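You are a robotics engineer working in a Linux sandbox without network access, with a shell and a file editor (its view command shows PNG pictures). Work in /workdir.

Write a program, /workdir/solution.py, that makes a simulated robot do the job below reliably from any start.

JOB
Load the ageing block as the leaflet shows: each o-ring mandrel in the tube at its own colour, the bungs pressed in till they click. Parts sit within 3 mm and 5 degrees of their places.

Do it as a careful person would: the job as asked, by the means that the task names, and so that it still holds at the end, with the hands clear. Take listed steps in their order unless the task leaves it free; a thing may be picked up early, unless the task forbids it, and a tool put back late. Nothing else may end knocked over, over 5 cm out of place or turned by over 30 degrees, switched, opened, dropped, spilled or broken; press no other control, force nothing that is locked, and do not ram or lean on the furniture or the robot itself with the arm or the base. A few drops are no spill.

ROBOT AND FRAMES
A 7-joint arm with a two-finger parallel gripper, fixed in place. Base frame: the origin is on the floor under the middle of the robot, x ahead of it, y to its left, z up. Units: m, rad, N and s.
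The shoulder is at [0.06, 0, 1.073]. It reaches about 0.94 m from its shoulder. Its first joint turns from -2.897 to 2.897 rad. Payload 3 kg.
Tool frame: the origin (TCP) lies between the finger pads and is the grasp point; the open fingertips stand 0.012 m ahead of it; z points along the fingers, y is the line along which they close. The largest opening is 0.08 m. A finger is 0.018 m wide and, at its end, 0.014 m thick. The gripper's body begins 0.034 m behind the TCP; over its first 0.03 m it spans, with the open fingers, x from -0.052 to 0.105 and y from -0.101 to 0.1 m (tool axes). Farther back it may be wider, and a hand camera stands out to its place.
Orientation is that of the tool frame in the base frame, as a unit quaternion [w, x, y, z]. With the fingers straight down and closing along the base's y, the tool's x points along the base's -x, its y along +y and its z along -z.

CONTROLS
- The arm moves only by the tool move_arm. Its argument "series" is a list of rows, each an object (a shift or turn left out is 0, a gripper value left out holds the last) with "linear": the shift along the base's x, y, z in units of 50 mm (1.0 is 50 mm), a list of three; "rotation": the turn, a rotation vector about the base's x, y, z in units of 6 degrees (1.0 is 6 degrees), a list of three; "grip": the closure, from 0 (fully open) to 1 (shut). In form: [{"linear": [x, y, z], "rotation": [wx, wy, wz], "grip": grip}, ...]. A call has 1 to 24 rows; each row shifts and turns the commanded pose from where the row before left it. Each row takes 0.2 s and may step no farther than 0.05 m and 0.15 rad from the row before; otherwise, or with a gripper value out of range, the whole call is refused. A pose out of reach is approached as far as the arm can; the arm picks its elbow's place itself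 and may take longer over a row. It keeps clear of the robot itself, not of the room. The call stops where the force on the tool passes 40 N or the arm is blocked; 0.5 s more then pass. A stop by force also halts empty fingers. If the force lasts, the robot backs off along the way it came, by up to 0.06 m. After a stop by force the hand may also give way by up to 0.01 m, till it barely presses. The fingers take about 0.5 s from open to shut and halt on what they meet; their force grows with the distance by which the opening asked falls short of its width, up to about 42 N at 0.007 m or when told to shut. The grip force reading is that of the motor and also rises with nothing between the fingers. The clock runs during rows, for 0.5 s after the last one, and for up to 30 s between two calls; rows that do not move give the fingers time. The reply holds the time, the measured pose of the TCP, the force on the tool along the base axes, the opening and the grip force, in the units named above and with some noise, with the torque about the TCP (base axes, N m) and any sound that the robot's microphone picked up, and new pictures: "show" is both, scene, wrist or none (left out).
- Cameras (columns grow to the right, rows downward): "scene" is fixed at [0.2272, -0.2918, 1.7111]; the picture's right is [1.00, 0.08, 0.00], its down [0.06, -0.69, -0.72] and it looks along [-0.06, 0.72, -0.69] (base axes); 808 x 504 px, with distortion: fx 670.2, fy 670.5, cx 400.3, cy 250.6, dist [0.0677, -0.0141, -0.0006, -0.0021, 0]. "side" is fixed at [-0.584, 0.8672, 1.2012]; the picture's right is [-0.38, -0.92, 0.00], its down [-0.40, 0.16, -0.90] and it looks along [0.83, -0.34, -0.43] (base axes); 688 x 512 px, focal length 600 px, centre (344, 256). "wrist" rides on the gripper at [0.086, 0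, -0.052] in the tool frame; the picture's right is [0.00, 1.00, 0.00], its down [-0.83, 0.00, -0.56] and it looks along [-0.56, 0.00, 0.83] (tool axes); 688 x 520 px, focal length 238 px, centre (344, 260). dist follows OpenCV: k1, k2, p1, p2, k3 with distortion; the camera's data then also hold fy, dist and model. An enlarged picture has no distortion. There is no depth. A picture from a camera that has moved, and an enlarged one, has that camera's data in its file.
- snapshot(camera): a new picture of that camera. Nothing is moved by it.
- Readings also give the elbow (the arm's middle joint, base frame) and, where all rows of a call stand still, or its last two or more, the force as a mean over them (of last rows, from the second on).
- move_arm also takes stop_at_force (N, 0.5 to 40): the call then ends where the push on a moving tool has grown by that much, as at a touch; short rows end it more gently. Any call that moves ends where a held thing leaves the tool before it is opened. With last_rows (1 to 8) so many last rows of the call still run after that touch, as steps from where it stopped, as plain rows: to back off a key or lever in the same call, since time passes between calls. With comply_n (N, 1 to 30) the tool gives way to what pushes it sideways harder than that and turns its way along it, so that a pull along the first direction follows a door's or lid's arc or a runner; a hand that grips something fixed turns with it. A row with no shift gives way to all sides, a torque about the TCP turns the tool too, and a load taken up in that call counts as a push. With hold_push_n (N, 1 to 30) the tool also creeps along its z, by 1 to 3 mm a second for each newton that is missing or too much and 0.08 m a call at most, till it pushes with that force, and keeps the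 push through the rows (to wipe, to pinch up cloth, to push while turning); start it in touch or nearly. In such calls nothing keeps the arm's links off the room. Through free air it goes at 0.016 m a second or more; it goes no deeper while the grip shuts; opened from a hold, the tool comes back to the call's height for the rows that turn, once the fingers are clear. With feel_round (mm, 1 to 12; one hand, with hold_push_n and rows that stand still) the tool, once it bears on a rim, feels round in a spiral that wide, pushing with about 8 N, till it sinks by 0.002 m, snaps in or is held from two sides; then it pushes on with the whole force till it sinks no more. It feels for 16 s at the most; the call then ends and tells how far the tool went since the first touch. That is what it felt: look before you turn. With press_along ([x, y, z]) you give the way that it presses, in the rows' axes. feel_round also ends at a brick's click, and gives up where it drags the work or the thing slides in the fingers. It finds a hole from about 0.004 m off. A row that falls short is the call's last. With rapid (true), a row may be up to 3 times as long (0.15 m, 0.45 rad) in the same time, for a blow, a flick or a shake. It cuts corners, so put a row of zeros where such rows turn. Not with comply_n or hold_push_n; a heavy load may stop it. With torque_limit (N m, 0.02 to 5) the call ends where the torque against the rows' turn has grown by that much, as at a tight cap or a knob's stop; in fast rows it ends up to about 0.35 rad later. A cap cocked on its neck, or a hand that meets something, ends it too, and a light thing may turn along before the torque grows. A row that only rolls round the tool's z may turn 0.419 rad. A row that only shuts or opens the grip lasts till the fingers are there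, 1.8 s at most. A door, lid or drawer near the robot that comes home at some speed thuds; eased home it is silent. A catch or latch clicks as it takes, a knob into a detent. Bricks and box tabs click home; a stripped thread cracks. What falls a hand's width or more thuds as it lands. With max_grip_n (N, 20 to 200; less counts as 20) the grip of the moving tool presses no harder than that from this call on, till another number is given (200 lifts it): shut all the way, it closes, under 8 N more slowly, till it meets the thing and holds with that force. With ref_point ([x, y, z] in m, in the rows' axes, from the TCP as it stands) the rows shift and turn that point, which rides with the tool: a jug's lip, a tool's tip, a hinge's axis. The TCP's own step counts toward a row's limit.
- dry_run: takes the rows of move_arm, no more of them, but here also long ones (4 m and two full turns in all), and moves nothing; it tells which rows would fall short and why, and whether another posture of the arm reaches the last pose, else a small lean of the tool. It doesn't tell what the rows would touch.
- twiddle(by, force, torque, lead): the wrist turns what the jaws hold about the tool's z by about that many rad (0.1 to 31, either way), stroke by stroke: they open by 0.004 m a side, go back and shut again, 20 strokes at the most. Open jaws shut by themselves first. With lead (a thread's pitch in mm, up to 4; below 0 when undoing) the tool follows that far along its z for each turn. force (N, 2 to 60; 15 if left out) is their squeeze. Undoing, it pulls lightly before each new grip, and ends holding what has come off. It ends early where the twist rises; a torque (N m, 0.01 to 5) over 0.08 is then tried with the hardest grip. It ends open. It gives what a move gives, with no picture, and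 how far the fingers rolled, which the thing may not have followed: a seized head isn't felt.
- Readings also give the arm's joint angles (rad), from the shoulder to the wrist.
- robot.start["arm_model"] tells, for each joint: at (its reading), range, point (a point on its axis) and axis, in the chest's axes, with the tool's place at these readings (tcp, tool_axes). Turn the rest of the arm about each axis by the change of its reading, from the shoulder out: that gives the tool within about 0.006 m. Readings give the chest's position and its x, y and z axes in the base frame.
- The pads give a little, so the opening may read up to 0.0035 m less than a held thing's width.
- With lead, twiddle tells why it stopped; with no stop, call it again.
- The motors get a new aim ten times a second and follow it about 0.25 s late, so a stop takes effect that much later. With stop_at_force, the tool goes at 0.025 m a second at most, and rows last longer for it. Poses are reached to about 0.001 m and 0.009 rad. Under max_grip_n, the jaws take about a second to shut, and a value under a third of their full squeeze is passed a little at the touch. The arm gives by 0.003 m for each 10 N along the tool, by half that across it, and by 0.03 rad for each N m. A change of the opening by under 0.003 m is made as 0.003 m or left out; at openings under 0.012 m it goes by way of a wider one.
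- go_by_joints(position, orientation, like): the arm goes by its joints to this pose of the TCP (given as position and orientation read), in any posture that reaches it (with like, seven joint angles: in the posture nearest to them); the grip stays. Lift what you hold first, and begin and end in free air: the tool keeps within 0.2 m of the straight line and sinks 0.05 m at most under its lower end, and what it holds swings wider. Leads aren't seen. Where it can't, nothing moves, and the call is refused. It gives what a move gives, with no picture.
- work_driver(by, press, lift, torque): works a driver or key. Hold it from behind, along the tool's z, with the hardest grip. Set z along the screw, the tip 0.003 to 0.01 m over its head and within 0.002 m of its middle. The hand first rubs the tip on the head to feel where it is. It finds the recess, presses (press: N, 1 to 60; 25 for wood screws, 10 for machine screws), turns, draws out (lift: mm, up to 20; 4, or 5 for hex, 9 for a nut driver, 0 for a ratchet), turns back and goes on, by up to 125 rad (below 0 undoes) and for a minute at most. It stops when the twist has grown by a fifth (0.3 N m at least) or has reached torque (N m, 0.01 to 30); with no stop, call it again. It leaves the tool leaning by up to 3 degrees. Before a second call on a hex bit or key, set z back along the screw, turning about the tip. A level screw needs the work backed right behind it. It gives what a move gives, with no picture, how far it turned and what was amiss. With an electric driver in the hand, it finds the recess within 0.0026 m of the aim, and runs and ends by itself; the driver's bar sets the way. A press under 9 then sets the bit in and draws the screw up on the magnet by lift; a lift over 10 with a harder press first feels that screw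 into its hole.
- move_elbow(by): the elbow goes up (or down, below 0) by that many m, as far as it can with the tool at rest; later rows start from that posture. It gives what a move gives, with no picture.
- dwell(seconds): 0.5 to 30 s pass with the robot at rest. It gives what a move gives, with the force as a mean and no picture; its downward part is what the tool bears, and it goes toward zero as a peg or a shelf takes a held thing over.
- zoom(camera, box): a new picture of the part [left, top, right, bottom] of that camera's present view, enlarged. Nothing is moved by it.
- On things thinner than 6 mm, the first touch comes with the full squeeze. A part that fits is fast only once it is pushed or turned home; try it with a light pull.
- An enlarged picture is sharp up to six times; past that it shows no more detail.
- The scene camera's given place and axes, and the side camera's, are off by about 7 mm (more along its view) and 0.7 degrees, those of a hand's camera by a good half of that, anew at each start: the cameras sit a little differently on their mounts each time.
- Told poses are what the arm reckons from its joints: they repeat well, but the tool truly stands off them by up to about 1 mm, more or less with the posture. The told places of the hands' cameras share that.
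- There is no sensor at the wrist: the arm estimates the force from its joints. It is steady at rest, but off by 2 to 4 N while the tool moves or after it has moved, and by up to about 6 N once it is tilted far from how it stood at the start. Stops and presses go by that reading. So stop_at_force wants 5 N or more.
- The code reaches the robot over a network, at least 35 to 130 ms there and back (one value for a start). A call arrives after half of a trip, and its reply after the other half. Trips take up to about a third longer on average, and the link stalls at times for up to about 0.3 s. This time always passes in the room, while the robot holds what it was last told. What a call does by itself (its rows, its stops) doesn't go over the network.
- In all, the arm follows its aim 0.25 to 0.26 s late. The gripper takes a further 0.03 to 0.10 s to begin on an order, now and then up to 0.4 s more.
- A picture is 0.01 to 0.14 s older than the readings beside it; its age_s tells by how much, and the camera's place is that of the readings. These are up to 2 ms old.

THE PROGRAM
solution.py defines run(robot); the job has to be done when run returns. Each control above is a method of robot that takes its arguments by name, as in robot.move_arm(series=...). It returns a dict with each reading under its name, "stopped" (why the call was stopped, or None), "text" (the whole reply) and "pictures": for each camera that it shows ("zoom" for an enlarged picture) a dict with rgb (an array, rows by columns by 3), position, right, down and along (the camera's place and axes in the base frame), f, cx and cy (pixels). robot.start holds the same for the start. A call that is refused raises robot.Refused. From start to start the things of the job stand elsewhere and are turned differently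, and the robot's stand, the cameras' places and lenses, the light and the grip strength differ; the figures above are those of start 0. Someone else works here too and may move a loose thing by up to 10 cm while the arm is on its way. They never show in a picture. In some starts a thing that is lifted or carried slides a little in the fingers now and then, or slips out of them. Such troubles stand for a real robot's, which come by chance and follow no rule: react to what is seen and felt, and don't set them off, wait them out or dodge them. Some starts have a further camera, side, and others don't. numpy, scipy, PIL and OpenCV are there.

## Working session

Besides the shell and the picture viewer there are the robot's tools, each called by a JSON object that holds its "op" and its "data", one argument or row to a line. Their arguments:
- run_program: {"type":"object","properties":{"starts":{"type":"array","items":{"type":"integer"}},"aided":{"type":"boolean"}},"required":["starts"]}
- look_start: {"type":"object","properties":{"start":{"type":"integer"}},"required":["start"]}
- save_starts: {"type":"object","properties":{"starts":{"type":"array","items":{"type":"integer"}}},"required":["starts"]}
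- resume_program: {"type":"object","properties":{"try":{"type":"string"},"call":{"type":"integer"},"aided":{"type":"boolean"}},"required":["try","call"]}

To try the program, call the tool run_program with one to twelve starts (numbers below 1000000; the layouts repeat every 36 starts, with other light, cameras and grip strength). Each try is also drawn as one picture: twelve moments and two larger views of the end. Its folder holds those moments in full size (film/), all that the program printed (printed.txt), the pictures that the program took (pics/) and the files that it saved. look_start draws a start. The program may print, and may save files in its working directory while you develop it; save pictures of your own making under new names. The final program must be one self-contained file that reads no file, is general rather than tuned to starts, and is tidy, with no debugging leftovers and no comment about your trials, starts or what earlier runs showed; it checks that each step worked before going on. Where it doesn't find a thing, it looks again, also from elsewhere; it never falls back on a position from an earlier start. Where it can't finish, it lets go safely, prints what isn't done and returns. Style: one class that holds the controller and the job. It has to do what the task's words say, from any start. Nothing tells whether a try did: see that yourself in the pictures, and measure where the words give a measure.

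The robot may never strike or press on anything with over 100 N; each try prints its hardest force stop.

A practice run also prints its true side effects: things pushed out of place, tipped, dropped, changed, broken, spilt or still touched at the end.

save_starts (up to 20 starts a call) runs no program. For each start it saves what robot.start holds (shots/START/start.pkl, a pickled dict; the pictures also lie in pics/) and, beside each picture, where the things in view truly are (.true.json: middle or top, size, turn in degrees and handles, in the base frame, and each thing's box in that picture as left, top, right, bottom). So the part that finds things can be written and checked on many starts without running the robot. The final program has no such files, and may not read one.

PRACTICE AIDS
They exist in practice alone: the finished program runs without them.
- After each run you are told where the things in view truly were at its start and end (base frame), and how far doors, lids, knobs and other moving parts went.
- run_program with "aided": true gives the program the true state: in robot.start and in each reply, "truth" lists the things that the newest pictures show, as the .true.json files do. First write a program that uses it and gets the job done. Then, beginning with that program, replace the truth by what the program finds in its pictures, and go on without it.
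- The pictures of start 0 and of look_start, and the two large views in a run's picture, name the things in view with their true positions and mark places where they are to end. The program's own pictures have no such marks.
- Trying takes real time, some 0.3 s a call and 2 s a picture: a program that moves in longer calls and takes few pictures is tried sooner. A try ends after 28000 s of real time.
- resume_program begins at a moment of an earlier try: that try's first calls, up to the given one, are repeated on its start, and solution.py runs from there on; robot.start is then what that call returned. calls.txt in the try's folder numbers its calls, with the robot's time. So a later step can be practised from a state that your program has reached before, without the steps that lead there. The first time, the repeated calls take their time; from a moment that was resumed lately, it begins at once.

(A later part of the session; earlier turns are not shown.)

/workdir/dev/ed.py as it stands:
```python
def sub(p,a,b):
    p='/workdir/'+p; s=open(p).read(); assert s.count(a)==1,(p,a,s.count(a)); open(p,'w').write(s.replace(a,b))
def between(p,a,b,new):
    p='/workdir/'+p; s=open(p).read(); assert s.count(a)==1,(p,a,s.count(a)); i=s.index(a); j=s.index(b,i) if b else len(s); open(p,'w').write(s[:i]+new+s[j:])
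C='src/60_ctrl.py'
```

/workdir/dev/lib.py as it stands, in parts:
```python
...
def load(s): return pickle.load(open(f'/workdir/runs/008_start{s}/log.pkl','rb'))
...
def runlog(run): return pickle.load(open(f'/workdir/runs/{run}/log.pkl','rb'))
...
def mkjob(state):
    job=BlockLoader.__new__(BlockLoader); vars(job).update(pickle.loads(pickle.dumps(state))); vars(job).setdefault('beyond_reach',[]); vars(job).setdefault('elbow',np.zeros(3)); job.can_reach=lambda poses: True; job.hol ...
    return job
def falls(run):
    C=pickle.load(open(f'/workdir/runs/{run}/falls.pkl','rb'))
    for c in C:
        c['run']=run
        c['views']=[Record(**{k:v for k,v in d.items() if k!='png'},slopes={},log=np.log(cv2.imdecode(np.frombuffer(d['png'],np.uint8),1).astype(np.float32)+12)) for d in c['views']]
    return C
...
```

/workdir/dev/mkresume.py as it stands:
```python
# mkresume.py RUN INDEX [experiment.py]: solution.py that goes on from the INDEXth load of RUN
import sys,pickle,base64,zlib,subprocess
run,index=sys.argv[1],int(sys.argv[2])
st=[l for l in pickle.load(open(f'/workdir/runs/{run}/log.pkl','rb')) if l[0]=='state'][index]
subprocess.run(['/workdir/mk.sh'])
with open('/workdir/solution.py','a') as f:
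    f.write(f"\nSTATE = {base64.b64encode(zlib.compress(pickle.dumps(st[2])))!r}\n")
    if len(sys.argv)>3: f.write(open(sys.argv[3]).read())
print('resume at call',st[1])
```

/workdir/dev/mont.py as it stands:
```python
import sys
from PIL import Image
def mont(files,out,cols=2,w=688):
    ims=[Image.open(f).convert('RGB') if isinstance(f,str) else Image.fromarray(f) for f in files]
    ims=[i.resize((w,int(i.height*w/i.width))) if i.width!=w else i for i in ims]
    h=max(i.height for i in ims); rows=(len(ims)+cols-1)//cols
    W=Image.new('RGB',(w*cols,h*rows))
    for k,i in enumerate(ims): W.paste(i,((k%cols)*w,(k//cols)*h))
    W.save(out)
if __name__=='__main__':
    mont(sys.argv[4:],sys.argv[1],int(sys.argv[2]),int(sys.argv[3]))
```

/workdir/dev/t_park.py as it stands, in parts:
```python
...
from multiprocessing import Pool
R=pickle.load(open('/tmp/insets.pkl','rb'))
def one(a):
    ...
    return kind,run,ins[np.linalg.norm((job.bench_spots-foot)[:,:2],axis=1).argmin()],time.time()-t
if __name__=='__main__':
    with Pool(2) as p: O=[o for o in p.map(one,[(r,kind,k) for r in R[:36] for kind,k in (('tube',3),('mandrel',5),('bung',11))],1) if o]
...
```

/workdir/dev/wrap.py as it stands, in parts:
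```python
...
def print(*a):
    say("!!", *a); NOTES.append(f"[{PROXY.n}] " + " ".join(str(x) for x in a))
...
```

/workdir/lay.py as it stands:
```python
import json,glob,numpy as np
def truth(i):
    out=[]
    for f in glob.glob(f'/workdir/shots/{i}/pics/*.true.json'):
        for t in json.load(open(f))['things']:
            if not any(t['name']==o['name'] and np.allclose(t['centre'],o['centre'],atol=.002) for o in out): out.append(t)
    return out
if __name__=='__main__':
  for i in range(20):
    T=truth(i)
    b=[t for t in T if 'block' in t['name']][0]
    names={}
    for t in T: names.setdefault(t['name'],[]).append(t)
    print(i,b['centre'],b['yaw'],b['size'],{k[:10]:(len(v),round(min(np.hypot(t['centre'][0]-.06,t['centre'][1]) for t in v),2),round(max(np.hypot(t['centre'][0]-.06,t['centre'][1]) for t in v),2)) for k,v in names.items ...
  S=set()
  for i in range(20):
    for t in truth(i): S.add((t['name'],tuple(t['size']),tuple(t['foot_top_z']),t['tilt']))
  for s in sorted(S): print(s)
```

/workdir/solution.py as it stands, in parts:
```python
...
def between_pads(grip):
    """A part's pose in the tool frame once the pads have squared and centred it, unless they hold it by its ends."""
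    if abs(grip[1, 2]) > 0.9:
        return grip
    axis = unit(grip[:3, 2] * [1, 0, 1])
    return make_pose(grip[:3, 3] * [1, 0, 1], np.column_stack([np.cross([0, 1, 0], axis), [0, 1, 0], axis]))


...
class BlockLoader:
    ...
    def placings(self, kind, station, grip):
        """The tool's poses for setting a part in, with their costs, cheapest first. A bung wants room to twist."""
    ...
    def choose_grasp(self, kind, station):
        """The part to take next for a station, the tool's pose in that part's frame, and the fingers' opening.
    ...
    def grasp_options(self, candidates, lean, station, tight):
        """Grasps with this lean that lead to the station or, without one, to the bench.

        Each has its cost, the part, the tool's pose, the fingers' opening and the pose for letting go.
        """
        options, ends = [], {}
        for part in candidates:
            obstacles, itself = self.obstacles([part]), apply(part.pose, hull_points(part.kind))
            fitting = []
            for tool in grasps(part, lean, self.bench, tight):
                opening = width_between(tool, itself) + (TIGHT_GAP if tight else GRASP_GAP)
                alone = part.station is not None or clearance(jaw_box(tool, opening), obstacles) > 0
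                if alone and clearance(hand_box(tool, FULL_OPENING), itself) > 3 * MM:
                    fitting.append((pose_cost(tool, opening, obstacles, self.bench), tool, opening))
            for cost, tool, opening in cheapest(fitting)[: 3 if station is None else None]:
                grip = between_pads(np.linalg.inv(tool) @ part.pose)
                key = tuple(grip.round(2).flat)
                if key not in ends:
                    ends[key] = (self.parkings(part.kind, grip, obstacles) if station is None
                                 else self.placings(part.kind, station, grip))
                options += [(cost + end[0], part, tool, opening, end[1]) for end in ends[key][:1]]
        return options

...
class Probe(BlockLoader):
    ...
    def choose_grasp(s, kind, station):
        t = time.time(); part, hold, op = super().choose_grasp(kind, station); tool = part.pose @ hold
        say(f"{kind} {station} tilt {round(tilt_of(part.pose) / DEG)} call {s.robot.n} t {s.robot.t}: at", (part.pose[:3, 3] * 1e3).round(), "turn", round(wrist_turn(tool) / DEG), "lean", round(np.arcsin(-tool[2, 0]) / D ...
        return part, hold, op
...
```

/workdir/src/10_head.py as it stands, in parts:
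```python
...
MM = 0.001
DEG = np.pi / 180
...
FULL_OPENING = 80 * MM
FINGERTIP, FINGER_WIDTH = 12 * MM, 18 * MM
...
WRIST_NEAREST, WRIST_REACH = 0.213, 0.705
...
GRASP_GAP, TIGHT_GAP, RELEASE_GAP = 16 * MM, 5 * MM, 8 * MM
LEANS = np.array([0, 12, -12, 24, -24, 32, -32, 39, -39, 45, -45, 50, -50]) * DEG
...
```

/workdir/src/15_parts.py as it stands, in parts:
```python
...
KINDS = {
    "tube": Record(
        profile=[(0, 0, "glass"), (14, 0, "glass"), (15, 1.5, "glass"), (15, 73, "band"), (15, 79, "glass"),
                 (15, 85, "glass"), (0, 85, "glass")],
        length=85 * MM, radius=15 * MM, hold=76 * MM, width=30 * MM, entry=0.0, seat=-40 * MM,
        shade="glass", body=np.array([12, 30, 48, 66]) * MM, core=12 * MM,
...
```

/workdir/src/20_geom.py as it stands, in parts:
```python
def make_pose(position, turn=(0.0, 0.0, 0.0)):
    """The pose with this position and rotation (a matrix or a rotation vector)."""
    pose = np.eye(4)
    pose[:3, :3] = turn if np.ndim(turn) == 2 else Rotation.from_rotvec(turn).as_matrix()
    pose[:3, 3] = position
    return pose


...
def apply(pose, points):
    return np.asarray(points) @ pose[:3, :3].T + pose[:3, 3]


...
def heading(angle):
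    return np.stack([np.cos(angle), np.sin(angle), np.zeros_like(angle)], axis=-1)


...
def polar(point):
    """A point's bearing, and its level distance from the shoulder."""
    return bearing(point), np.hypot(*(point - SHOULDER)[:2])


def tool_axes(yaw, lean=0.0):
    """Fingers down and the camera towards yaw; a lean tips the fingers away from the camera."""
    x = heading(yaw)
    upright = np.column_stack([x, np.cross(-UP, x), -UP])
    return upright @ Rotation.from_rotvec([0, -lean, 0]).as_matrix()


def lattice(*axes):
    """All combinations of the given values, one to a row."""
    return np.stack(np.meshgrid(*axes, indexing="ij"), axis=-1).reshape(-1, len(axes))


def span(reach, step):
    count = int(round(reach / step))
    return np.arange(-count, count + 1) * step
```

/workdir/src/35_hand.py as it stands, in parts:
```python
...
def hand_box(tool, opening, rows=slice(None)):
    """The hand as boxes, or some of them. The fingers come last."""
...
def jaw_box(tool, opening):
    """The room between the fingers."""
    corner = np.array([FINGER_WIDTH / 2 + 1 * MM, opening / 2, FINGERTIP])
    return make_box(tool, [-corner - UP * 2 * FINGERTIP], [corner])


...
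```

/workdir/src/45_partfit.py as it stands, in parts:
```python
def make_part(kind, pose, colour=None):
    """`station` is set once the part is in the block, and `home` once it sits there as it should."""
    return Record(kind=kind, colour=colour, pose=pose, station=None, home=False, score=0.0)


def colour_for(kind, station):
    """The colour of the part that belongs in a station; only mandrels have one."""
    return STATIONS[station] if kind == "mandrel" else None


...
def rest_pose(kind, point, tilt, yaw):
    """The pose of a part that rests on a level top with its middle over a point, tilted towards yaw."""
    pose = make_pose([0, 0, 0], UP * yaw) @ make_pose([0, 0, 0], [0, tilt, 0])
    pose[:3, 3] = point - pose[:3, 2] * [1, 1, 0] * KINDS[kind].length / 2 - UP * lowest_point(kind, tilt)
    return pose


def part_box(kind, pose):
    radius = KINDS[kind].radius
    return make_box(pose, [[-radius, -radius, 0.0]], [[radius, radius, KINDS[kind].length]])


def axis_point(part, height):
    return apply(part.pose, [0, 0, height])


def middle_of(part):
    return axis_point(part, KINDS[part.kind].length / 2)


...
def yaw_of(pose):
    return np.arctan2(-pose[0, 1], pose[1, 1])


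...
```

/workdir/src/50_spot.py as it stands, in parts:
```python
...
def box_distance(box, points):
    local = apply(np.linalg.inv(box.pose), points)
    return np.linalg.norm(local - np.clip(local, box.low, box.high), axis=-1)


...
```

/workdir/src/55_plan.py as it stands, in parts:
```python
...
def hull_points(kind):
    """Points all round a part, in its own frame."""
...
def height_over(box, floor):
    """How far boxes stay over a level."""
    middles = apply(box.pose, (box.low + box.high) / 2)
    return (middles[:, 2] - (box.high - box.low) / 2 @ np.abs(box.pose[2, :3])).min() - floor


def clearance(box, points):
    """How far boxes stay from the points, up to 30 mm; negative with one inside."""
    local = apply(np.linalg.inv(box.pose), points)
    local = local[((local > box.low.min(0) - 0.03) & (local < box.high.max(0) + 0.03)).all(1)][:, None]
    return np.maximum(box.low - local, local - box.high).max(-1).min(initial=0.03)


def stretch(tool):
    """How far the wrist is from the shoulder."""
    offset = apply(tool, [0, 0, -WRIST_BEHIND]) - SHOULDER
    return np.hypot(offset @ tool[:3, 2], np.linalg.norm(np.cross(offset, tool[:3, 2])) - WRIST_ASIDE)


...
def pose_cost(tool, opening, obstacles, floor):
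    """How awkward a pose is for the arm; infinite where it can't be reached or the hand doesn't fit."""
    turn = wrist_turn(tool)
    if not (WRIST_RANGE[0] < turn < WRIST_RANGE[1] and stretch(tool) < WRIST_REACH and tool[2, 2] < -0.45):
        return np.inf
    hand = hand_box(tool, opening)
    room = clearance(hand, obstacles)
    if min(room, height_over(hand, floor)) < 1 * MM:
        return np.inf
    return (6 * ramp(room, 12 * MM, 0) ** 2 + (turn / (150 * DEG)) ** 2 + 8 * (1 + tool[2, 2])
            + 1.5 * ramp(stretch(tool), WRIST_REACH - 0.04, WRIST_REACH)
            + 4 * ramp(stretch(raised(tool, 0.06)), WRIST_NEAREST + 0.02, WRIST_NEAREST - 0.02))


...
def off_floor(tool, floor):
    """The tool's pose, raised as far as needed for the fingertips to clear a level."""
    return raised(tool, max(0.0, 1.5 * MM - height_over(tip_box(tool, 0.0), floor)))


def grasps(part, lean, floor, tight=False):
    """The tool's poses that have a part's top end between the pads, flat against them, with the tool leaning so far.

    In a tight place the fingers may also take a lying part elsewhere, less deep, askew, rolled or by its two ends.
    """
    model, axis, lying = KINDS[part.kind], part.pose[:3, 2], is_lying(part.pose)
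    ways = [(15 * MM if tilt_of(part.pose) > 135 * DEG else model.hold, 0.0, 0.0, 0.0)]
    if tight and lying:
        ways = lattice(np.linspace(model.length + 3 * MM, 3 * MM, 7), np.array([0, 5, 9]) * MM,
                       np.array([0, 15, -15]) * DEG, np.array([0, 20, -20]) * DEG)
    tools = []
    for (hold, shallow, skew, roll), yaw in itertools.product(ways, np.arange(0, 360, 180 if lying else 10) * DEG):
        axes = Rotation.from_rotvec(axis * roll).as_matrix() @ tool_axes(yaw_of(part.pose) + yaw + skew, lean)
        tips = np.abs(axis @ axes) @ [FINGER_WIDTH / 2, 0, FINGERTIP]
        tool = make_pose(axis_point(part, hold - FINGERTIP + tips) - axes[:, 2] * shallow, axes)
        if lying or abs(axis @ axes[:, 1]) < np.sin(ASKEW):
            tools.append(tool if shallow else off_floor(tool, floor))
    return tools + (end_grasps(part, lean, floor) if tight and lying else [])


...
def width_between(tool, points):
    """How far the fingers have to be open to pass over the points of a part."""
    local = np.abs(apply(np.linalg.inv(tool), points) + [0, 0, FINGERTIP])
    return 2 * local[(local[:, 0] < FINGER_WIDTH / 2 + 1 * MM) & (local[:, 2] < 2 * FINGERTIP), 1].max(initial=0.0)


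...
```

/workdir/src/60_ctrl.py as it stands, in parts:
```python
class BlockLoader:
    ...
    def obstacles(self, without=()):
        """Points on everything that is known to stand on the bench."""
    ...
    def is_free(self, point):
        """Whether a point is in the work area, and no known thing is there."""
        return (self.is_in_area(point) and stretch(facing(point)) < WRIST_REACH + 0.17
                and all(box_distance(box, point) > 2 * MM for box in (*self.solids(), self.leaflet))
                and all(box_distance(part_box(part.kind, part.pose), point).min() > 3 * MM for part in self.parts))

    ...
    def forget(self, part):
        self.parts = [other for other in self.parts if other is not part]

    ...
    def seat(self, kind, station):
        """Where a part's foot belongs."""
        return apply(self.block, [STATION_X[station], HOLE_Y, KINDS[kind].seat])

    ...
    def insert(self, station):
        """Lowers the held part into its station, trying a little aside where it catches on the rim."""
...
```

View /workdir/runs/087_start272/film.png

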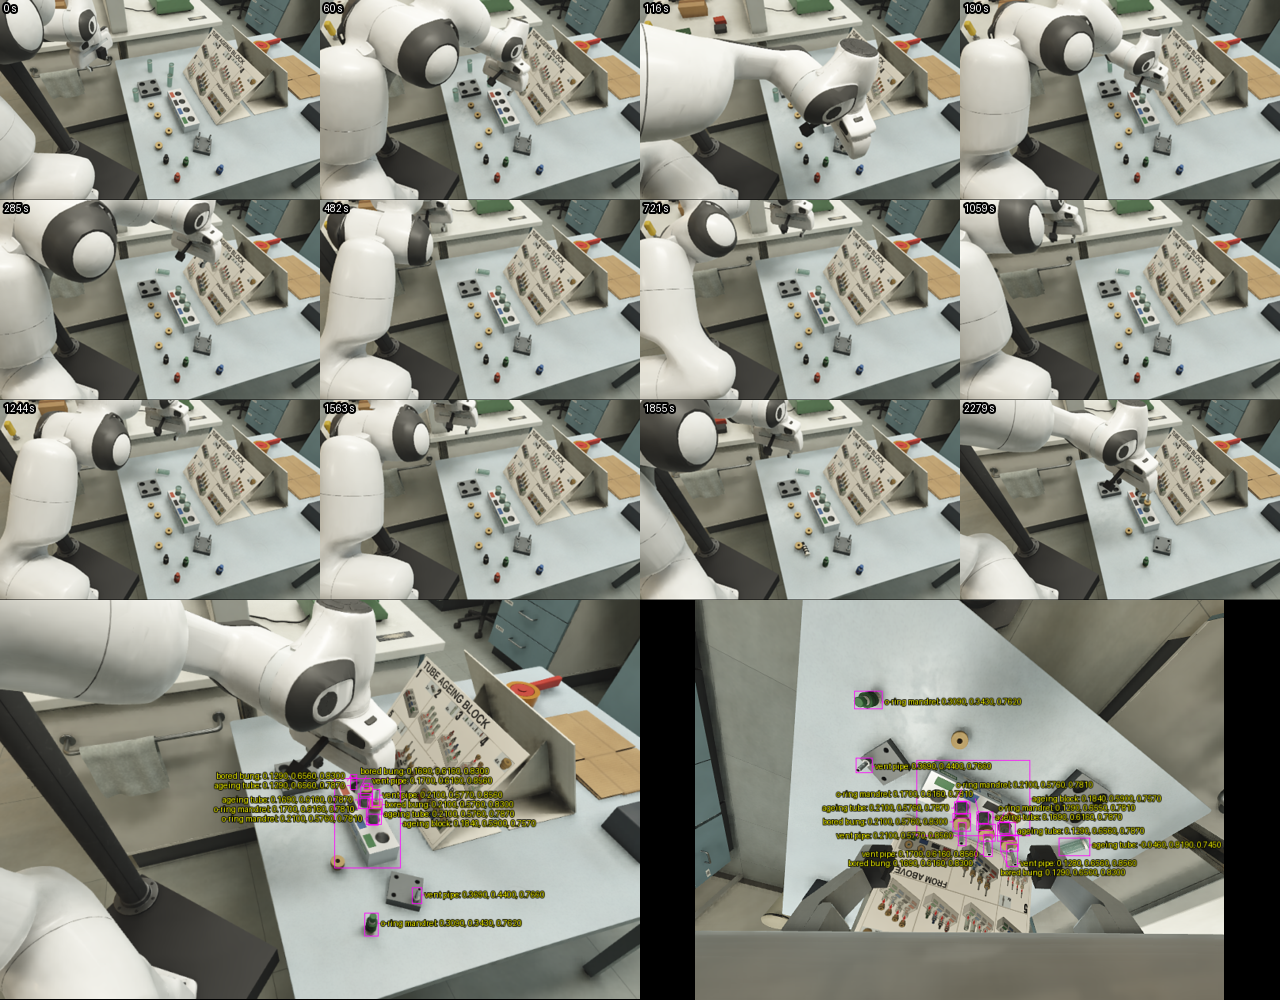

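```bash
cd /workdir && cat > /tmp/t.py <<'E'
import sys,time; sys.path.insert(0,'/workdir/dev')
from lib import *
log=runlog('087_start272'); st=[l for l in log if l[0]=='state']
job=mkjob(st[6][2]); job.beyond_reach=[]
part=[p for p in job.parts if p.kind=='tube' and p.station is None][0]; print(part.pose[:3,3],polar(middle_of(part)))
ob=job.obstacles([part]); itself=apply(part.pose,hull_points('tube')); model=KINDS['tube']; axis=part.pose[:3,2]
for skew in (0,15,30,45):
  for roll in (0,10,20):
    best=[];ok=0
    for lean,s,r,hold,shallow,yaw in itertools.product(LEANS,(-1,1),(-1,1),(76*MM,45*MM,15*MM),(0,5*MM,9*MM),(0,np.pi)):
        axes=Rotation.from_rotvec(axis*r*roll*DEG).as_matrix()@tool_axes(yaw_of(part.pose)+yaw+s*skew*DEG,lean)
        tips=np.abs(axis@axes)@[FINGER_WIDTH/2,0,FINGERTIP]
        tool=make_pose(axis_point(part,hold-FINGERTIP+tips)-axes[:,2]*shallow,axes)
        op=width_between(tool,itself)+TIGHT_GAP
        if height_over(hand_box(tool,op),job.bench)<1*MM: continue
        c=pose_cost(tool,op,ob,job.bench); ok+=c<np.inf
        best.append((round(stretch(tool),3),round(lean/DEG),round(hold*1e3),round(shallow*1e3),round(op*1e3),round(c,1)))
    print(skew,roll,ok,min(best) if best else None)
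E
python3 /tmp/t.py; grep -n "def between_pads" -A16 src/*.py; grep -n "def follow_grip" -B22 -A28 src/45_partfit.py
```

```text
[-0.005  0.83   0.745] (np.float64(1.6998133654980712), np.float64(0.8260551686904116))
0 0 0 (np.float64(0.741), -12, 76, 9, 35, inf)
0 10 0 (np.float64(0.71), -12, 76, 9, 35, inf)
0 20 0 (np.float64(0.684), 0, 76, 9, 35, inf)
15 0 0 (np.float64(0.717), -50, 15, 9, 45, inf)
15 10 10 (np.float64(0.695), -32, 45, 9, 41, inf)
15 20 0 None
30 0 46 (np.float64(0.687), -50, 15, 9, 63, np.float64(7.4))
30 10 11 (np.float64(0.677), -32, 76, 9, 50, inf)
30 20 0 None
45 0 60 (np.float64(0.665), -50, 76, 9, 52, np.float64(7.7))
45 10 17 (np.float64(0.663), -32, 76, 9, 58, np.float64(3.4))
45 20 0 None
src/45_partfit.py:197:def between_pads(grip):
src/45_partfit.py-198-    """A part's pose in the tool frame once the pads have squared and centred it, unless they hold it by its ends."""
src/45_partfit.py-199-    if abs(grip[1, 2]) > 0.9:
src/45_partfit.py-200-        return grip
src/45_partfit.py-201-    axis = unit(grip[:3, 2] * [1, 0, 1])
src/45_partfit.py-202-    return make_pose(grip[:3, 3] * [1, 0, 1], np.column_stack([np.cross([0, 1, 0], axis), [0, 1, 0], axis]))
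src/45_partfit.py-203-
src/45_partfit.py-204-
src/45_partfit.py-205-def follow_grip(view, part, grip):
src/45_partfit.py-206-    """The pose and support of a part that was held at `grip`. A slide, and a swing still more, has to be clear."""
src/45_partfit.py-207-    fits = [fit_held(view, part, grip, 3 * MM, 0.4 * MM, 0.0)]
src/45_partfit.py-208-    for across, along, swing, doubt in ((4, 14, 0, 0.0), (4, 4, 8, 0.04), (14, 14, 28, 0.07)):
src/45_partfit.py-209-        pose, support = fit_held(view, part, grip, across * MM, along * MM, swing * DEG)
src/45_partfit.py-210-        fits.append((pose, support - SURE[part.kind].slid - doubt))
src/45_partfit.py-211-    return best_fit(fits)
src/45_partfit.py-212-
src/45_partfit.py-213-
183-
184-    The pads leave it free in their plane: to shift across and along its axis, and to swing, by up to these amounts.
185-    """
186-    pose, soft = view.tool @ grip, part.kind == "bung"
187-    x, y, z = pose[:3, :3].T
188-    twists = np.array([shift_along(x, 1.0), shift_along(z, 1.0), turn_about(y, 1.0)])
189-    sweep = lattice(span(across, 1 * MM), span(along, 1 * MM), span(swing, 2 * MM / KINDS[part.kind].length)) @ twists
190-    doubts = np.minimum([[across], [along / 4], [swing / 4]], [[2 * MM], [2 * MM], [3 * DEG]])
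191-    freedoms = np.array([*twists * doubts, shift_along(y, 0.5 * MM), turn_about(x, (1 if soft else 0.3) * DEG)])
192-    squashes = (SQUEEZED if view.opening < SQUEEZED_OPENING else SPRUNG) if soft else (1.0,)
193-    return best_fit(fit_pose(view, functools.partial(visible_edges, view, part, squash=squash), pose, sweep, freedoms)
194-                    for squash in squashes)
195-
196-
197-def between_pads(grip):
198-    """A part's pose in the tool frame once the pads have squared and centred it, unless they hold it by its ends."""
199-    if abs(grip[1, 2]) > 0.9:
200-        return grip
201-    axis = unit(grip[:3, 2] * [1, 0, 1])
202-    return make_pose(grip[:3, 3] * [1, 0, 1], np.column_stack([np.cross([0, 1, 0], axis), [0, 1, 0], axis]))
203-
204-
205:def follow_grip(view, part, grip):
206-    """The pose and support of a part that was held at `grip`. A slide, and a swing still more, has to be clear."""
207-    fits = [fit_held(view, part, grip, 3 * MM, 0.4 * MM, 0.0)]
208-    for across, along, swing, doubt in ((4, 14, 0, 0.0), (4, 4, 8, 0.04), (14, 14, 28, 0.07)):
209-        pose, support = fit_held(view, part, grip, across * MM, along * MM, swing * DEG)
210-        fits.append((pose, support - SURE[part.kind].slid - doubt))
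211-    return best_fit(fits)
212-
213-
214-def plumb(tool, grip, foot):
215-    """The tool's pose, turned no more than needed, that has the held part upright with its foot at a point."""
216-    return make_pose(foot, UP * yaw_of(tool @ grip)) @ np.linalg.inv(grip)
217-
218-
```

```bash
cd /workdir && cat > dev/t_reach.py <<'E'
import sys,time; sys.path.insert(0,'dev')
from lib import *
from multiprocessing import Pool
R=pickle.load(open('/tmp/insets.pkl','rb'))
def ways_tools(part,lean,floor,skews,rolls):
    model,axis=KINDS[part.kind],part.pose[:3,2]
    for (hold,shallow,skew,roll),yaw in itertools.product(lattice(np.linspace(model.length+3*MM,3*MM,7),np.array([0,5,9])*MM,np.array(skews)*DEG,np.array(rolls)*DEG),(0,np.pi)):
        axes=Rotation.from_rotvec(axis*roll).as_matrix()@tool_axes(yaw_of(part.pose)+yaw+skew,lean)
        tips=np.abs(axis@axes)@[FINGER_WIDTH/2,0,FINGERTIP]
        tool=make_pose(axis_point(part,hold-FINGERTIP+tips)-axes[:,2]*shallow,axes)
        yield tool if shallow else off_floor(tool,floor)
def any_fit(job,part,tools,gap,ob,itself):
    for tool in tools:
        if stretch(tool)>WRIST_REACH: continue
        op=width_between(tool,itself)+gap
        if pose_cost(tool,op,ob,job.bench)<np.inf and clearance(jaw_box(tool,op),ob)>0 and clearance(hand_box(tool,FULL_OPENING),itself)>3*MM: return True
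    return False
def one(a):
    i,kind,seed=a; run,ins,sts=R[i]; rng=np.random.default_rng(seed); k=list(KINDS).index(kind)*4+int(rng.integers(4))
    if k+1>=len(sts) and k>=len(sts): return None
    job=mkjob(sts[k]); station=k%4
    P=[p for p in job.parts if p.kind==kind and p.station is None and p.colour==colour_for(kind,station)]
    if not P: return None
    part=P[rng.integers(len(P))]; start=part.pose[:3,3].copy(); ob=job.obstacles([part])
    for _ in range(50):
        pt=start+(job.seat(kind,station)-start)*rng.random()**3+rng.normal(size=3)*.045; pt[2]=job.bench
        j=np.linalg.norm(job.bench_spots-pt,axis=1); 
        if ins[j.argmin()]-j.min()*.7<0.0: continue
        part.pose=rest_pose(kind,pt,KINDS[kind].falls[0]*DEG,rng.random()*7)
        if clearance(part_box(kind,part.pose),ob)>0 and job.is_free(pt) or False: break
        job.forget(part)
    else: return None
    itself=apply(part.pose,hull_points(kind)); near=ob[np.linalg.norm(ob-pt,axis=1)<.4]
    tiers=[('plain',lambda l:grasps(part,l,job.bench),GRASP_GAP),('tight',lambda l:grasps(part,l,job.bench,True),TIGHT_GAP),
      ('s30',lambda l:ways_tools(part,l,job.bench,(30,-30),(0,10,-10)),TIGHT_GAP),('s45',lambda l:ways_tools(part,l,job.bench,(45,-45),(0,10,-10)),TIGHT_GAP)]
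    res='none'
    for n,f,gap in tiers:
        if any(any_fit(job,part,f(l),gap,near,itself) for l in LEANS): res=n;break
    low=ob[ob[:,2]<job.bench+.03]
    return kind,res,polar(pt)[1],clearance(part_box(kind,part.pose),low),box_distance(job.leaflet,pt),(i,k,part.pose)
if __name__=='__main__':
    import collections
    with Pool(2) as p: O=[o for o in p.map(one,[(i%36,kind,i*7+n) for i in range(int(sys.argv[1])) for n,kind in enumerate(KINDS)],2) if o]
    pickle.dump(O,open('/tmp/reach.pkl','wb'))
    for kind in KINDS:
        print(kind,collections.Counter(o[1] for o in O if o[0]==kind))
    for o in O:
        if o[1] not in('plain','tight'): print(o[0],o[1],'r %d clear %d leaflet %d'%(o[2]*1e3,o[3]*1e3,o[4]*1e3))
E
time timeout 560 python3 dev/t_reach.py 180
```

```text
tube Counter({'tight': 89, 'plain': 60, 'none': 19, 's30': 12})
mandrel Counter({'plain': 113, 'tight': 56, 'none': 4, 's30': 2})
bung Counter({'plain': 96, 'tight': 76, 'none': 2, 's45': 1})
pipe Counter({'tight': 73, 'plain': 66, 'none': 23, 's30': 10, 's45': 1})
tube s30 r 694 clear 1 leaflet 330
mandrel none r 763 clear 1 leaflet 58
pipe none r 757 clear 3 leaflet 60
tube none r 728 clear 0 leaflet 106
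pipe none r 618 clear 8 leaflet 47
tube s30 r 845 clear 21 leaflet 243
pipe none r 667 clear 0 leaflet 61
pipe none r 557 clear 8 leaflet 135
tube s30 r 806 clear 12 leaflet 48
pipe s30 r 531 clear 10 leaflet 148
tube s30 r 894 clear 30 leaflet 99
pipe none r 747 clear 7 leaflet 26
tube none r 887 clear 2 leaflet 72
tube s30 r 523 clear 2 leaflet 213
tube s30 r 790 clear 3 leaflet 97
pipe none r 734 clear 10 leaflet 88
pipe none r 614 clear 14 leaflet 60
tube none r 827 clear 16 leaflet 67
tube none r 899 clear 1 leaflet 45
tube none r 918 clear 30 leaflet 126
tube s30 r 853 clear 30 leaflet 189
mandrel none r 626 clear 4 leaflet 76
tube s30 r 737 clear 11 leaflet 64
tube none r 873 clear 30 leaflet 357
pipe none r 613 clear 18 leaflet 69
bung none r 714 clear 1 leaflet 104
pipe s45 r 526 clear 0 leaflet 175
bung none r 802 clear 1 leaflet 21
tube none r 772 clear 7 leaflet 124
pipe s30 r 593 clear 10 leaflet 80
tube none r 913 clear 30 leaflet 369
tube none r 711 clear 2 leaflet 42
pipe s30 r 538 clear 30 leaflet 236
pipe none r 683 clear 1 leaflet 62
pipe s30 r 561 clear 4 leaflet 148
pipe s30 r 544 clear 1 leaflet 143
pipe none r 504 clear 2 leaflet 167
pipe none r 547 clear 6 leaflet 122
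tube none r 868 clear 30 leaflet 127
tube none r 906 clear 30 leaflet 281
tube none r 915 clear 30 leaflet 70
pipe s30 r 600 clear 11 leaflet 72
pipe none r 759 clear 1 leaflet 28
tube none r 900 clear 30 leaflet 210
pipe none r 719 clear 1 leaflet 134
mandrel none r 651 clear 15 leaflet 55
pipe none r 660 clear 7 leaflet 185
pipe s30 r 595 clear 5 leaflet 76
pipe s30 r 594 clear 3 leaflet 146
tube none r 896 clear 30 leaflet 78
mandrel none r 781 clear 12 leaflet 38
tube s30 r 872 clear 30 leaflet 268
tube s30 r 621 clear 3 leaflet 232
pipe none r 482 clear 5 leaflet 190
tube none r 867 clear 15 leaflet 53
pipe none r 614 clear 0 leaflet 57
pipe s30 r 470 clear 2 leaflet 193
pipe none r 635 clear 26 leaflet 41
tube s30 r 830 clear 11 leaflet 223
pipe none r 669 clear 3 leaflet 33
mandrel s30 r 446 clear 0 leaflet 184
pipe s30 r 553 clear 14 leaflet 81
bung s45 r 599 clear 2 leaflet 179
mandrel s30 r 651 clear 2 leaflet 163
tube none r 932 clear 30 leaflet 113
tube none r 844 clear 0 leaflet 59
pipe none r 724 clear 11 leaflet 66
pipe none r 668 clear 1 leaflet 14
tube none r 911 clear 30 leaflet 140
tube s30 r 844 clear 30 leaflet 180
pipe none r 662 clear 6 leaflet 155
pipe none r 460 clear 1 leaflet 197
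tube none r 808 clear 3 leaflet 86
pipe none r 778 clear 4 leaflet 61
real	6m45.870s
user	13m6.949s
sys	0m0.387s
```

```bash
cd /workdir && cat > dev/t_shove.py <<'E'
import sys,time; sys.path.insert(0,'dev')
from lib import *
from t_reach import R,any_fit,ways_tools
from multiprocessing import Pool
O=[o for o in pickle.load(open('/tmp/reach.pkl','rb')) if o[1] not in('plain','tight')]
def graspable(job,part,ob,s30=True):
    itself=apply(part.pose,hull_points(part.kind))
    if any(any_fit(job,part,grasps(part,l,job.bench,True),TIGHT_GAP,ob,itself) for l in LEANS): return 'tight'
    if s30 and any(any_fit(job,part,ways_tools(part,l,job.bench,(30,-30),(0,10,-10)),TIGHT_GAP,ob,itself) for l in LEANS): return 's30'
def setup(o):
    kind=o[0]; i,k,pose=o[5]; run,ins,sts=R[i]
    k2=k if kind=='mandrel' else min(k//4*4+3,len(sts)-1)
    job=mkjob(sts[k2]); job.spot_insets=ins
    job.parts=[p for p in job.parts if not(p.kind==kind and p.station is None and p.colour==colour_for(kind,k%4))]
    return job,make_part(kind,pose,colour_for(kind,k%4))
def one(o):
    job,part=setup(o); kind=o[0]; ob=job.obstacles(); pt=middle_of(part); ob=ob[np.linalg.norm(ob-pt,axis=1)<.4]
    g=graspable(job,part,ob)
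    if g: return kind,g,o[2]
    itself=apply(part.pose,hull_points(kind)); n=0; good=None
    c0=clearance(part_box(kind,part.pose),ob)
    for ang in np.arange(0,360,30)*DEG:
        d=heading(ang); L=50*MM
        if min(clearance(part_box(kind,make_pose(d*L*s)@part.pose),ob) for s in (.25,.5,.75,1))<min(c0,2*MM)-1*MM: continue
        found=None
        for lean,yaw in itertools.product(np.array([0,15,-15,30,-30,45,-45])*DEG,np.arange(0,360,15)*DEG):
            axes=tool_axes(yaw,lean)
            if axes[:,2]@d<-0.52: continue
            for back in np.arange(10,70,3)*MM:
                tool=off_floor(make_pose(np.array([*pt[:2],job.bench])-d*back-axes[:,2]*FINGERTIP,axes),job.bench)
                if clearance(hand_box(tool,0.),itself)>2*MM: break
            else: continue
            if all(pose_cost(make_pose(d*L*s)@tool,0.,ob,job.bench)<np.inf for s in (0,.5,1)): found=(lean,yaw);break
        if found:
            n+=1
            if not good and graspable(job,make_part(kind,make_pose(d*L)@part.pose),ob,False): good=True
    return kind,'shove' if good else f'stuck{min(n,1)}',o[2],o[3],o[4]
if __name__=='__main__':
    import collections
    with Pool(2) as p: Q=p.map(one,O,1)
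    pickle.dump(Q,open('/tmp/shove.pkl','wb'))
    for kind in KINDS: print(kind,dict(collections.Counter(q[1] for q in Q if q[0]==kind)))
    for q in Q:
        if len(q)>3: print(q[0],q[1],*(np.array(q[2:])*1e3).astype(int),end=' | ')
E
time timeout 575 python3 dev/t_shove.py
```

```text
tube {'s30': 8, 'stuck0': 16, 'tight': 6, 'stuck1': 1}
mandrel {'stuck0': 4, 's30': 2}
bung {'stuck0': 2, 'tight': 1}
pipe {'stuck0': 16, 'shove': 3, 's30': 8, 'tight': 7}
mandrel stuck0 763 1 58 | pipe stuck0 757 3 60 | tube stuck0 728 0 106 | pipe stuck0 618 8 47 | pipe stuck0 667 0 61 | pipe shove 557 8 135 | tube stuck0 806 12 48 | pipe stuck0 747 7 26 | tube stuck0 887 2 72 | pipe stuck0 614 14 60 | tube stuck0 899 1 45 | tube stuck0 918 30 126 | mandrel stuck0 626 4 76 | tube stuck1 873 30 357 | pipe stuck0 613 18 69 | bung stuck0 714 1 104 | pipe shove 526 0 175 | bung stuck0 802 1 21 | tube stuck0 913 30 369 | tube stuck0 711 2 42 | pipe stuck0 683 1 62 | tube stuck0 868 30 127 | tube stuck0 906 30 281 | tube stuck0 915 30 70 | pipe stuck0 759 1 28 | pipe stuck0 719 1 134 | mandrel stuck0 651 15 55 | pipe shove 660 7 185 | tube stuck0 896 30 78 | mandrel stuck0 781 12 38 | pipe stuck0 482 5 190 | tube stuck0 867 15 53 | pipe stuck0 614 0 57 | pipe stuck0 669 3 33 | tube stuck0 932 30 113 | tube stuck0 844 0 59 | pipe stuck0 724 11 66 | pipe stuck0 668 1 14 | tube stuck0 911 30 140 | pipe stuck0 662 6 155 | tube stuck0 808 3 86 | pipe stuck0 778 4 61 | 
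real	4m28.162s
user	8m40.458s
sys	0m0.304s
```

```bash
cd /workdir && cat > /tmp/p.py <<'E'
import sys; sys.path.insert(0,'/workdir/dev')
from ed import *
sub('src/55_plan.py','''                       np.array([0, 15, -15]) * DEG, np.array([0, 20, -20]) * DEG)''','''                       span(30 * DEG, 15 * DEG), span(20 * DEG, 10 * DEG))''')
sub(C,'''                alone = part.station is not None or clearance(jaw_box(tool, opening), obstacles) > 0
                if alone and clearance(hand_box(tool, FULL_OPENING), itself) > 3 * MM:
                    fitting.append((pose_cost(tool, opening, obstacles, self.bench), tool, opening))
''','''                cost, skew = pose_cost(tool, opening, obstacles, self.bench), abs(part.pose[:3, 2] @ tool[:3, 1])
                if (cost < np.inf and clearance(hand_box(tool, FULL_OPENING), itself) > 3 * MM
                        and (part.station is not None or clearance(jaw_box(tool, opening), obstacles) > 0)):
                    fitting.append((cost + 24 * skew ** 2 * (skew < 0.9), tool, opening))
''')
sub('src/55_plan.py','''    room = clearance(hand, obstacles)
    if min(room, height_over(hand, floor)) < 1 * MM:
''','''    room = clearance(hand, obstacles) if height_over(hand, floor) >= 1 * MM else 0.0
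    if room < 1 * MM:
''')
E
python3 /tmp/p.py; grep -n "def span" -A6 src/20_geom.py; cat > /tmp/t.py <<'E'
import sys,time; sys.path.insert(0,'/workdir/dev')
from lib import *
log=runlog('087_start272'); st=[l for l in log if l[0]=='state']
job=mkjob(st[6][2]); job.beyond_reach=[]
t=time.time(); part,hold,op=job.choose_grasp('tube',3); print(time.time()-t,op,stretch(part.pose@hold)); g=np.linalg.inv(hold); print(g, len(job.placings('tube',3,between_pads(g))))
E
python3 /tmp/t.py; python3 dev/mkresume.py 087_start272 5; printf '\ndef EXPERIMENT(job):\n    job.persist(7, lambda a: job.load(a + 1, "tube", 3))\n' >> solution.py
```

```text
56:def span(reach, step):
57-    count = int(round(reach / step))
58-    return np.arange(-count, count + 1) * step
59-
60-
13.090834140777588 0.04564513915582024 0.6967721528602087
[[-0.536 -0.424 -0.73   0.064]
 [-0.004  0.866 -0.5    0.044]
 [ 0.844 -0.265 -0.465  0.05 ]
 [ 0.     0.     0.     1.   ]] 4
2167 solution.py
resume at call 136
```

{"op": "resume_program", "data": {
  "try": "087_start272",
  "call": 136
}}

```text
start 272: the program ran to its end; ended at 385 s after 78 calls; force stops 0; side effects: none; picture: runs/088_start272/film.png
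truly, at the start (base frame, m): ageing block middle [0.184, 0.59, 0.757], turned -44.0 degrees; ageing tube middle [-0.125, 0.799, 0.772], turned 131.0 degrees; ageing tube middle [-0.065, 0.551, 0.772], turned 14.0 degrees; ageing tube middle [0.005, 0.831, 0.772], turned 171.0 degrees; ageing tube middle [0.04, 0.74, 0.772], turned -24.0 degrees; o-ring mandrel middle [0.304, 0.269, 0.762], turned 128.0 degrees; o-ring mandrel middle [0.234, 0.314, 0.762], turned -89.0 degrees; o-ring mandrel middle [0.438, 0.377, 0.762], turned 121.0 degrees; o-ring mandrel middle [0.309, 0.343, 0.762], turned -8.0 degrees; vent pipe middle [0.314, 0.474, 0.766], turned 13.0 degrees; vent pipe middle [0.324, 0.43, 0.766], turned 13.0 degrees; vent pipe middle [0.359, 0.485, 0.766], turned 13.0 degrees; vent pipe middle [0.369, 0.44, 0.766], turned 13.0 degrees; bored bung middle [0.028, 0.547, 0.742], turned -44.0 degrees; bored bung middle [0.09, 0.506, 0.742], turned 173.0 degrees; bored bung middle [0.175, 0.361, 0.742], turned 121.0 degrees
truly, at the end (base frame, m): ageing block middle [0.184, 0.59, 0.757], turned -44.0 degrees; ageing tube middle [0.211, 0.577, 0.787], turned 121.0 degrees; ageing tube middle [0.17, 0.617, 0.787], turned 4.0 degrees; ageing tube middle [0.251, 0.536, 0.787], turned 75.0 degrees; ageing tube middle [0.129, 0.656, 0.787], turned -45.0 degrees; o-ring mandrel middle [0.304, 0.269, 0.762], turned 128.0 degrees; o-ring mandrel middle [0.234, 0.314, 0.762], turned -89.0 degrees; o-ring mandrel middle [0.438, 0.377, 0.762], turned 121.0 degrees; o-ring mandrel middle [0.309, 0.343, 0.762], turned -8.0 degrees; vent pipe middle [0.314, 0.474, 0.766], turned 13.0 degrees; vent pipe middle [0.324, 0.43, 0.766], turned 13.0 degrees; vent pipe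 middle [0.359, 0.485, 0.766], turned 13.0 degrees; vent pipe middle [0.369, 0.44, 0.766], turned 13.0 degrees; bored bung middle [0.028, 0.547, 0.742], turned -44.0 degrees; bored bung middle [0.09, 0.506, 0.742], turned 173.0 degrees; bored bung middle [0.175, 0.361, 0.742], turned 121.0 degrees

loaded 4 clicked 0 calls 76 real 165
```

```bash
cd /workdir && grep -v "^   \(block\|elbow\)" runs/088_start272/detail.txt | tail -22 | cut -c1-170; grep -n "move_arm" runs/088_start272/texts.txt | sed -n '18,34p' | grep -o "^[0-9]*:#[0-9]*\|grip_width=[0-9.]*\|force=\[[^]]*\]" | paste - - - | head -20
```

```text
tube 3 tilt 90 call 37 t 308.5: at [ -5. 830. 745.] turn -70 lean 14 hold [-9.  2. 75.] open 40 plan s 22.4
   tube#40 0.53 dfoot [ 1.1 -0.1  0.4] dtop [ 1.1 -0.1 -0. ]
   tube#44 0.47 dfoot [0.6 0.2 0.2] dtop [0.6 0.1 0.5]
put down call 45
   held#49 0.34 dfoot [-0.3  0.1 -1.2] dtop [-0.3  0.1 -1.2]
   held#49 0.35 dfoot [-1.6  0.2 -0.6] dtop [-1.6  0.2 -0.6]
   held#49 0.44 dfoot [-0.   0.   7.3] dtop [-2.3 -0.  -0.9]
   held#49 0.44 dfoot [-0.1 -0.   7.4] dtop [-2.5 -0.1 -0.9]
   rest [160.3 421.2 745.6] tilt 90
tube 3 tilt 90 call 54 t 349.9: at [160. 421. 746.] turn 108 lean -45 hold [ 1.  0. 79.] open 46 plan s 0.7
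   tube#59 0.49 dfoot [ 1.2  0.5 -1.5] dtop [ 1.5 -0.5  0.3]
   tube#63 0.46 dfoot [ 0.4 -0.2  0.1] dtop [ 0.4 -0.3 -0.2]
   held#69 0.25 dfoot [-1.9 -0.   1.9] dtop [-1.9 -0.   1.9]
   held#69 0.42 dfoot [-0.3  0.   5.6] dtop [-0.3  0.   5.6]
   held#69 0.54 dfoot [-1.2 -0.   6.2] dtop [ 3.1 -0.   2.2]
   held#69 0.54 dfoot [-1.2 -0.   6.2] dtop [ 3.  -0.   2.3]
   held#71 0.51 dfoot [0.  0.2 0. ] dtop [0.  0.2 0. ]
   held#71 0.51 dfoot [ 0.3  0.2 -0.1] dtop [ 0.3  0.1 -0.1]
   held#71 0.51 dfoot [ 0.4  0.2 -0.2] dtop [-0.4  0.2  0.5]
   held#71 0.51 dfoot [ 0.3  0.2 -0.1] dtop [-0.3  0.2  0.4]
   in: turn 20 foot-seat [-0.4  0.1  0. ] w 0.0283
   tube#76 0.58 dfoot [-0.1  0.2  0. ] dtop [-0.2  0.1  0. ]
48:#43	force=[-0.2, 2.6, 0.9]	force=[-0.2, 2.69, 0.89]
grip_width=0.0398	50:#45	force=[0.0, 2.3, 1.1]
force=[-0.09, 2.41, 1.12]	grip_width=0.0283	53:#47
force=[-0.1, 1.5, 0.7]	force=[-0.26, 1.61, 0.47]	grip_width=0.0283
56:#50	force=[-1.0, 1.8, 0.6]	force=[-1.19, 1.78, 0.57]
grip_width=0.0283	57:#51	force=[-0.7, 1.2, 3.9]
grip_width=0.0283	58:#52	force=[-0.7, 1.1, 1.1]
force=[-0.67, 1.21, 1.69]	grip_width=0.0444	59:#53
force=[-1.2, 1.2, 0.2]	force=[-1.27, 1.22, 0.33]	grip_width=0.0444
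62:#55	force=[-1.5, 2.0, 0.5]	grip_width=0.0474
63:#56	force=[-1.5, 2.6, 1.4]	force=[-1.77, 2.91, 1.11]
grip_width=0.0474	67:#60	force=[-1.8, 3.3, 1.5]
force=[-1.87, 3.29, 1.38]	grip_width=0.0474	68:#61
force=[-1.5, 3.4, 0.8]	grip_width=0.0474	69:#62
force=[-1.5, 3.3, 0.8]	force=[-1.54, 3.3, 0.8]	grip_width=0.0474
71:#64	force=[-1.2, 2.6, 0.2]	force=[-1.1, 2.87, 0.44]
grip_width=0.0288	74:#66	force=[-0.1, 0.4, 1.7]
grip_width=0.0283	75:#67	force=[-0.1, 2.3, 1.2]
force=[-0.26, 2.27, 1.17]	grip_width=0.0283	78:#70
force=[0.0, 2.7, 1.4]	force=[0.06, 2.7, 1.37]	grip_width=0.0283
```

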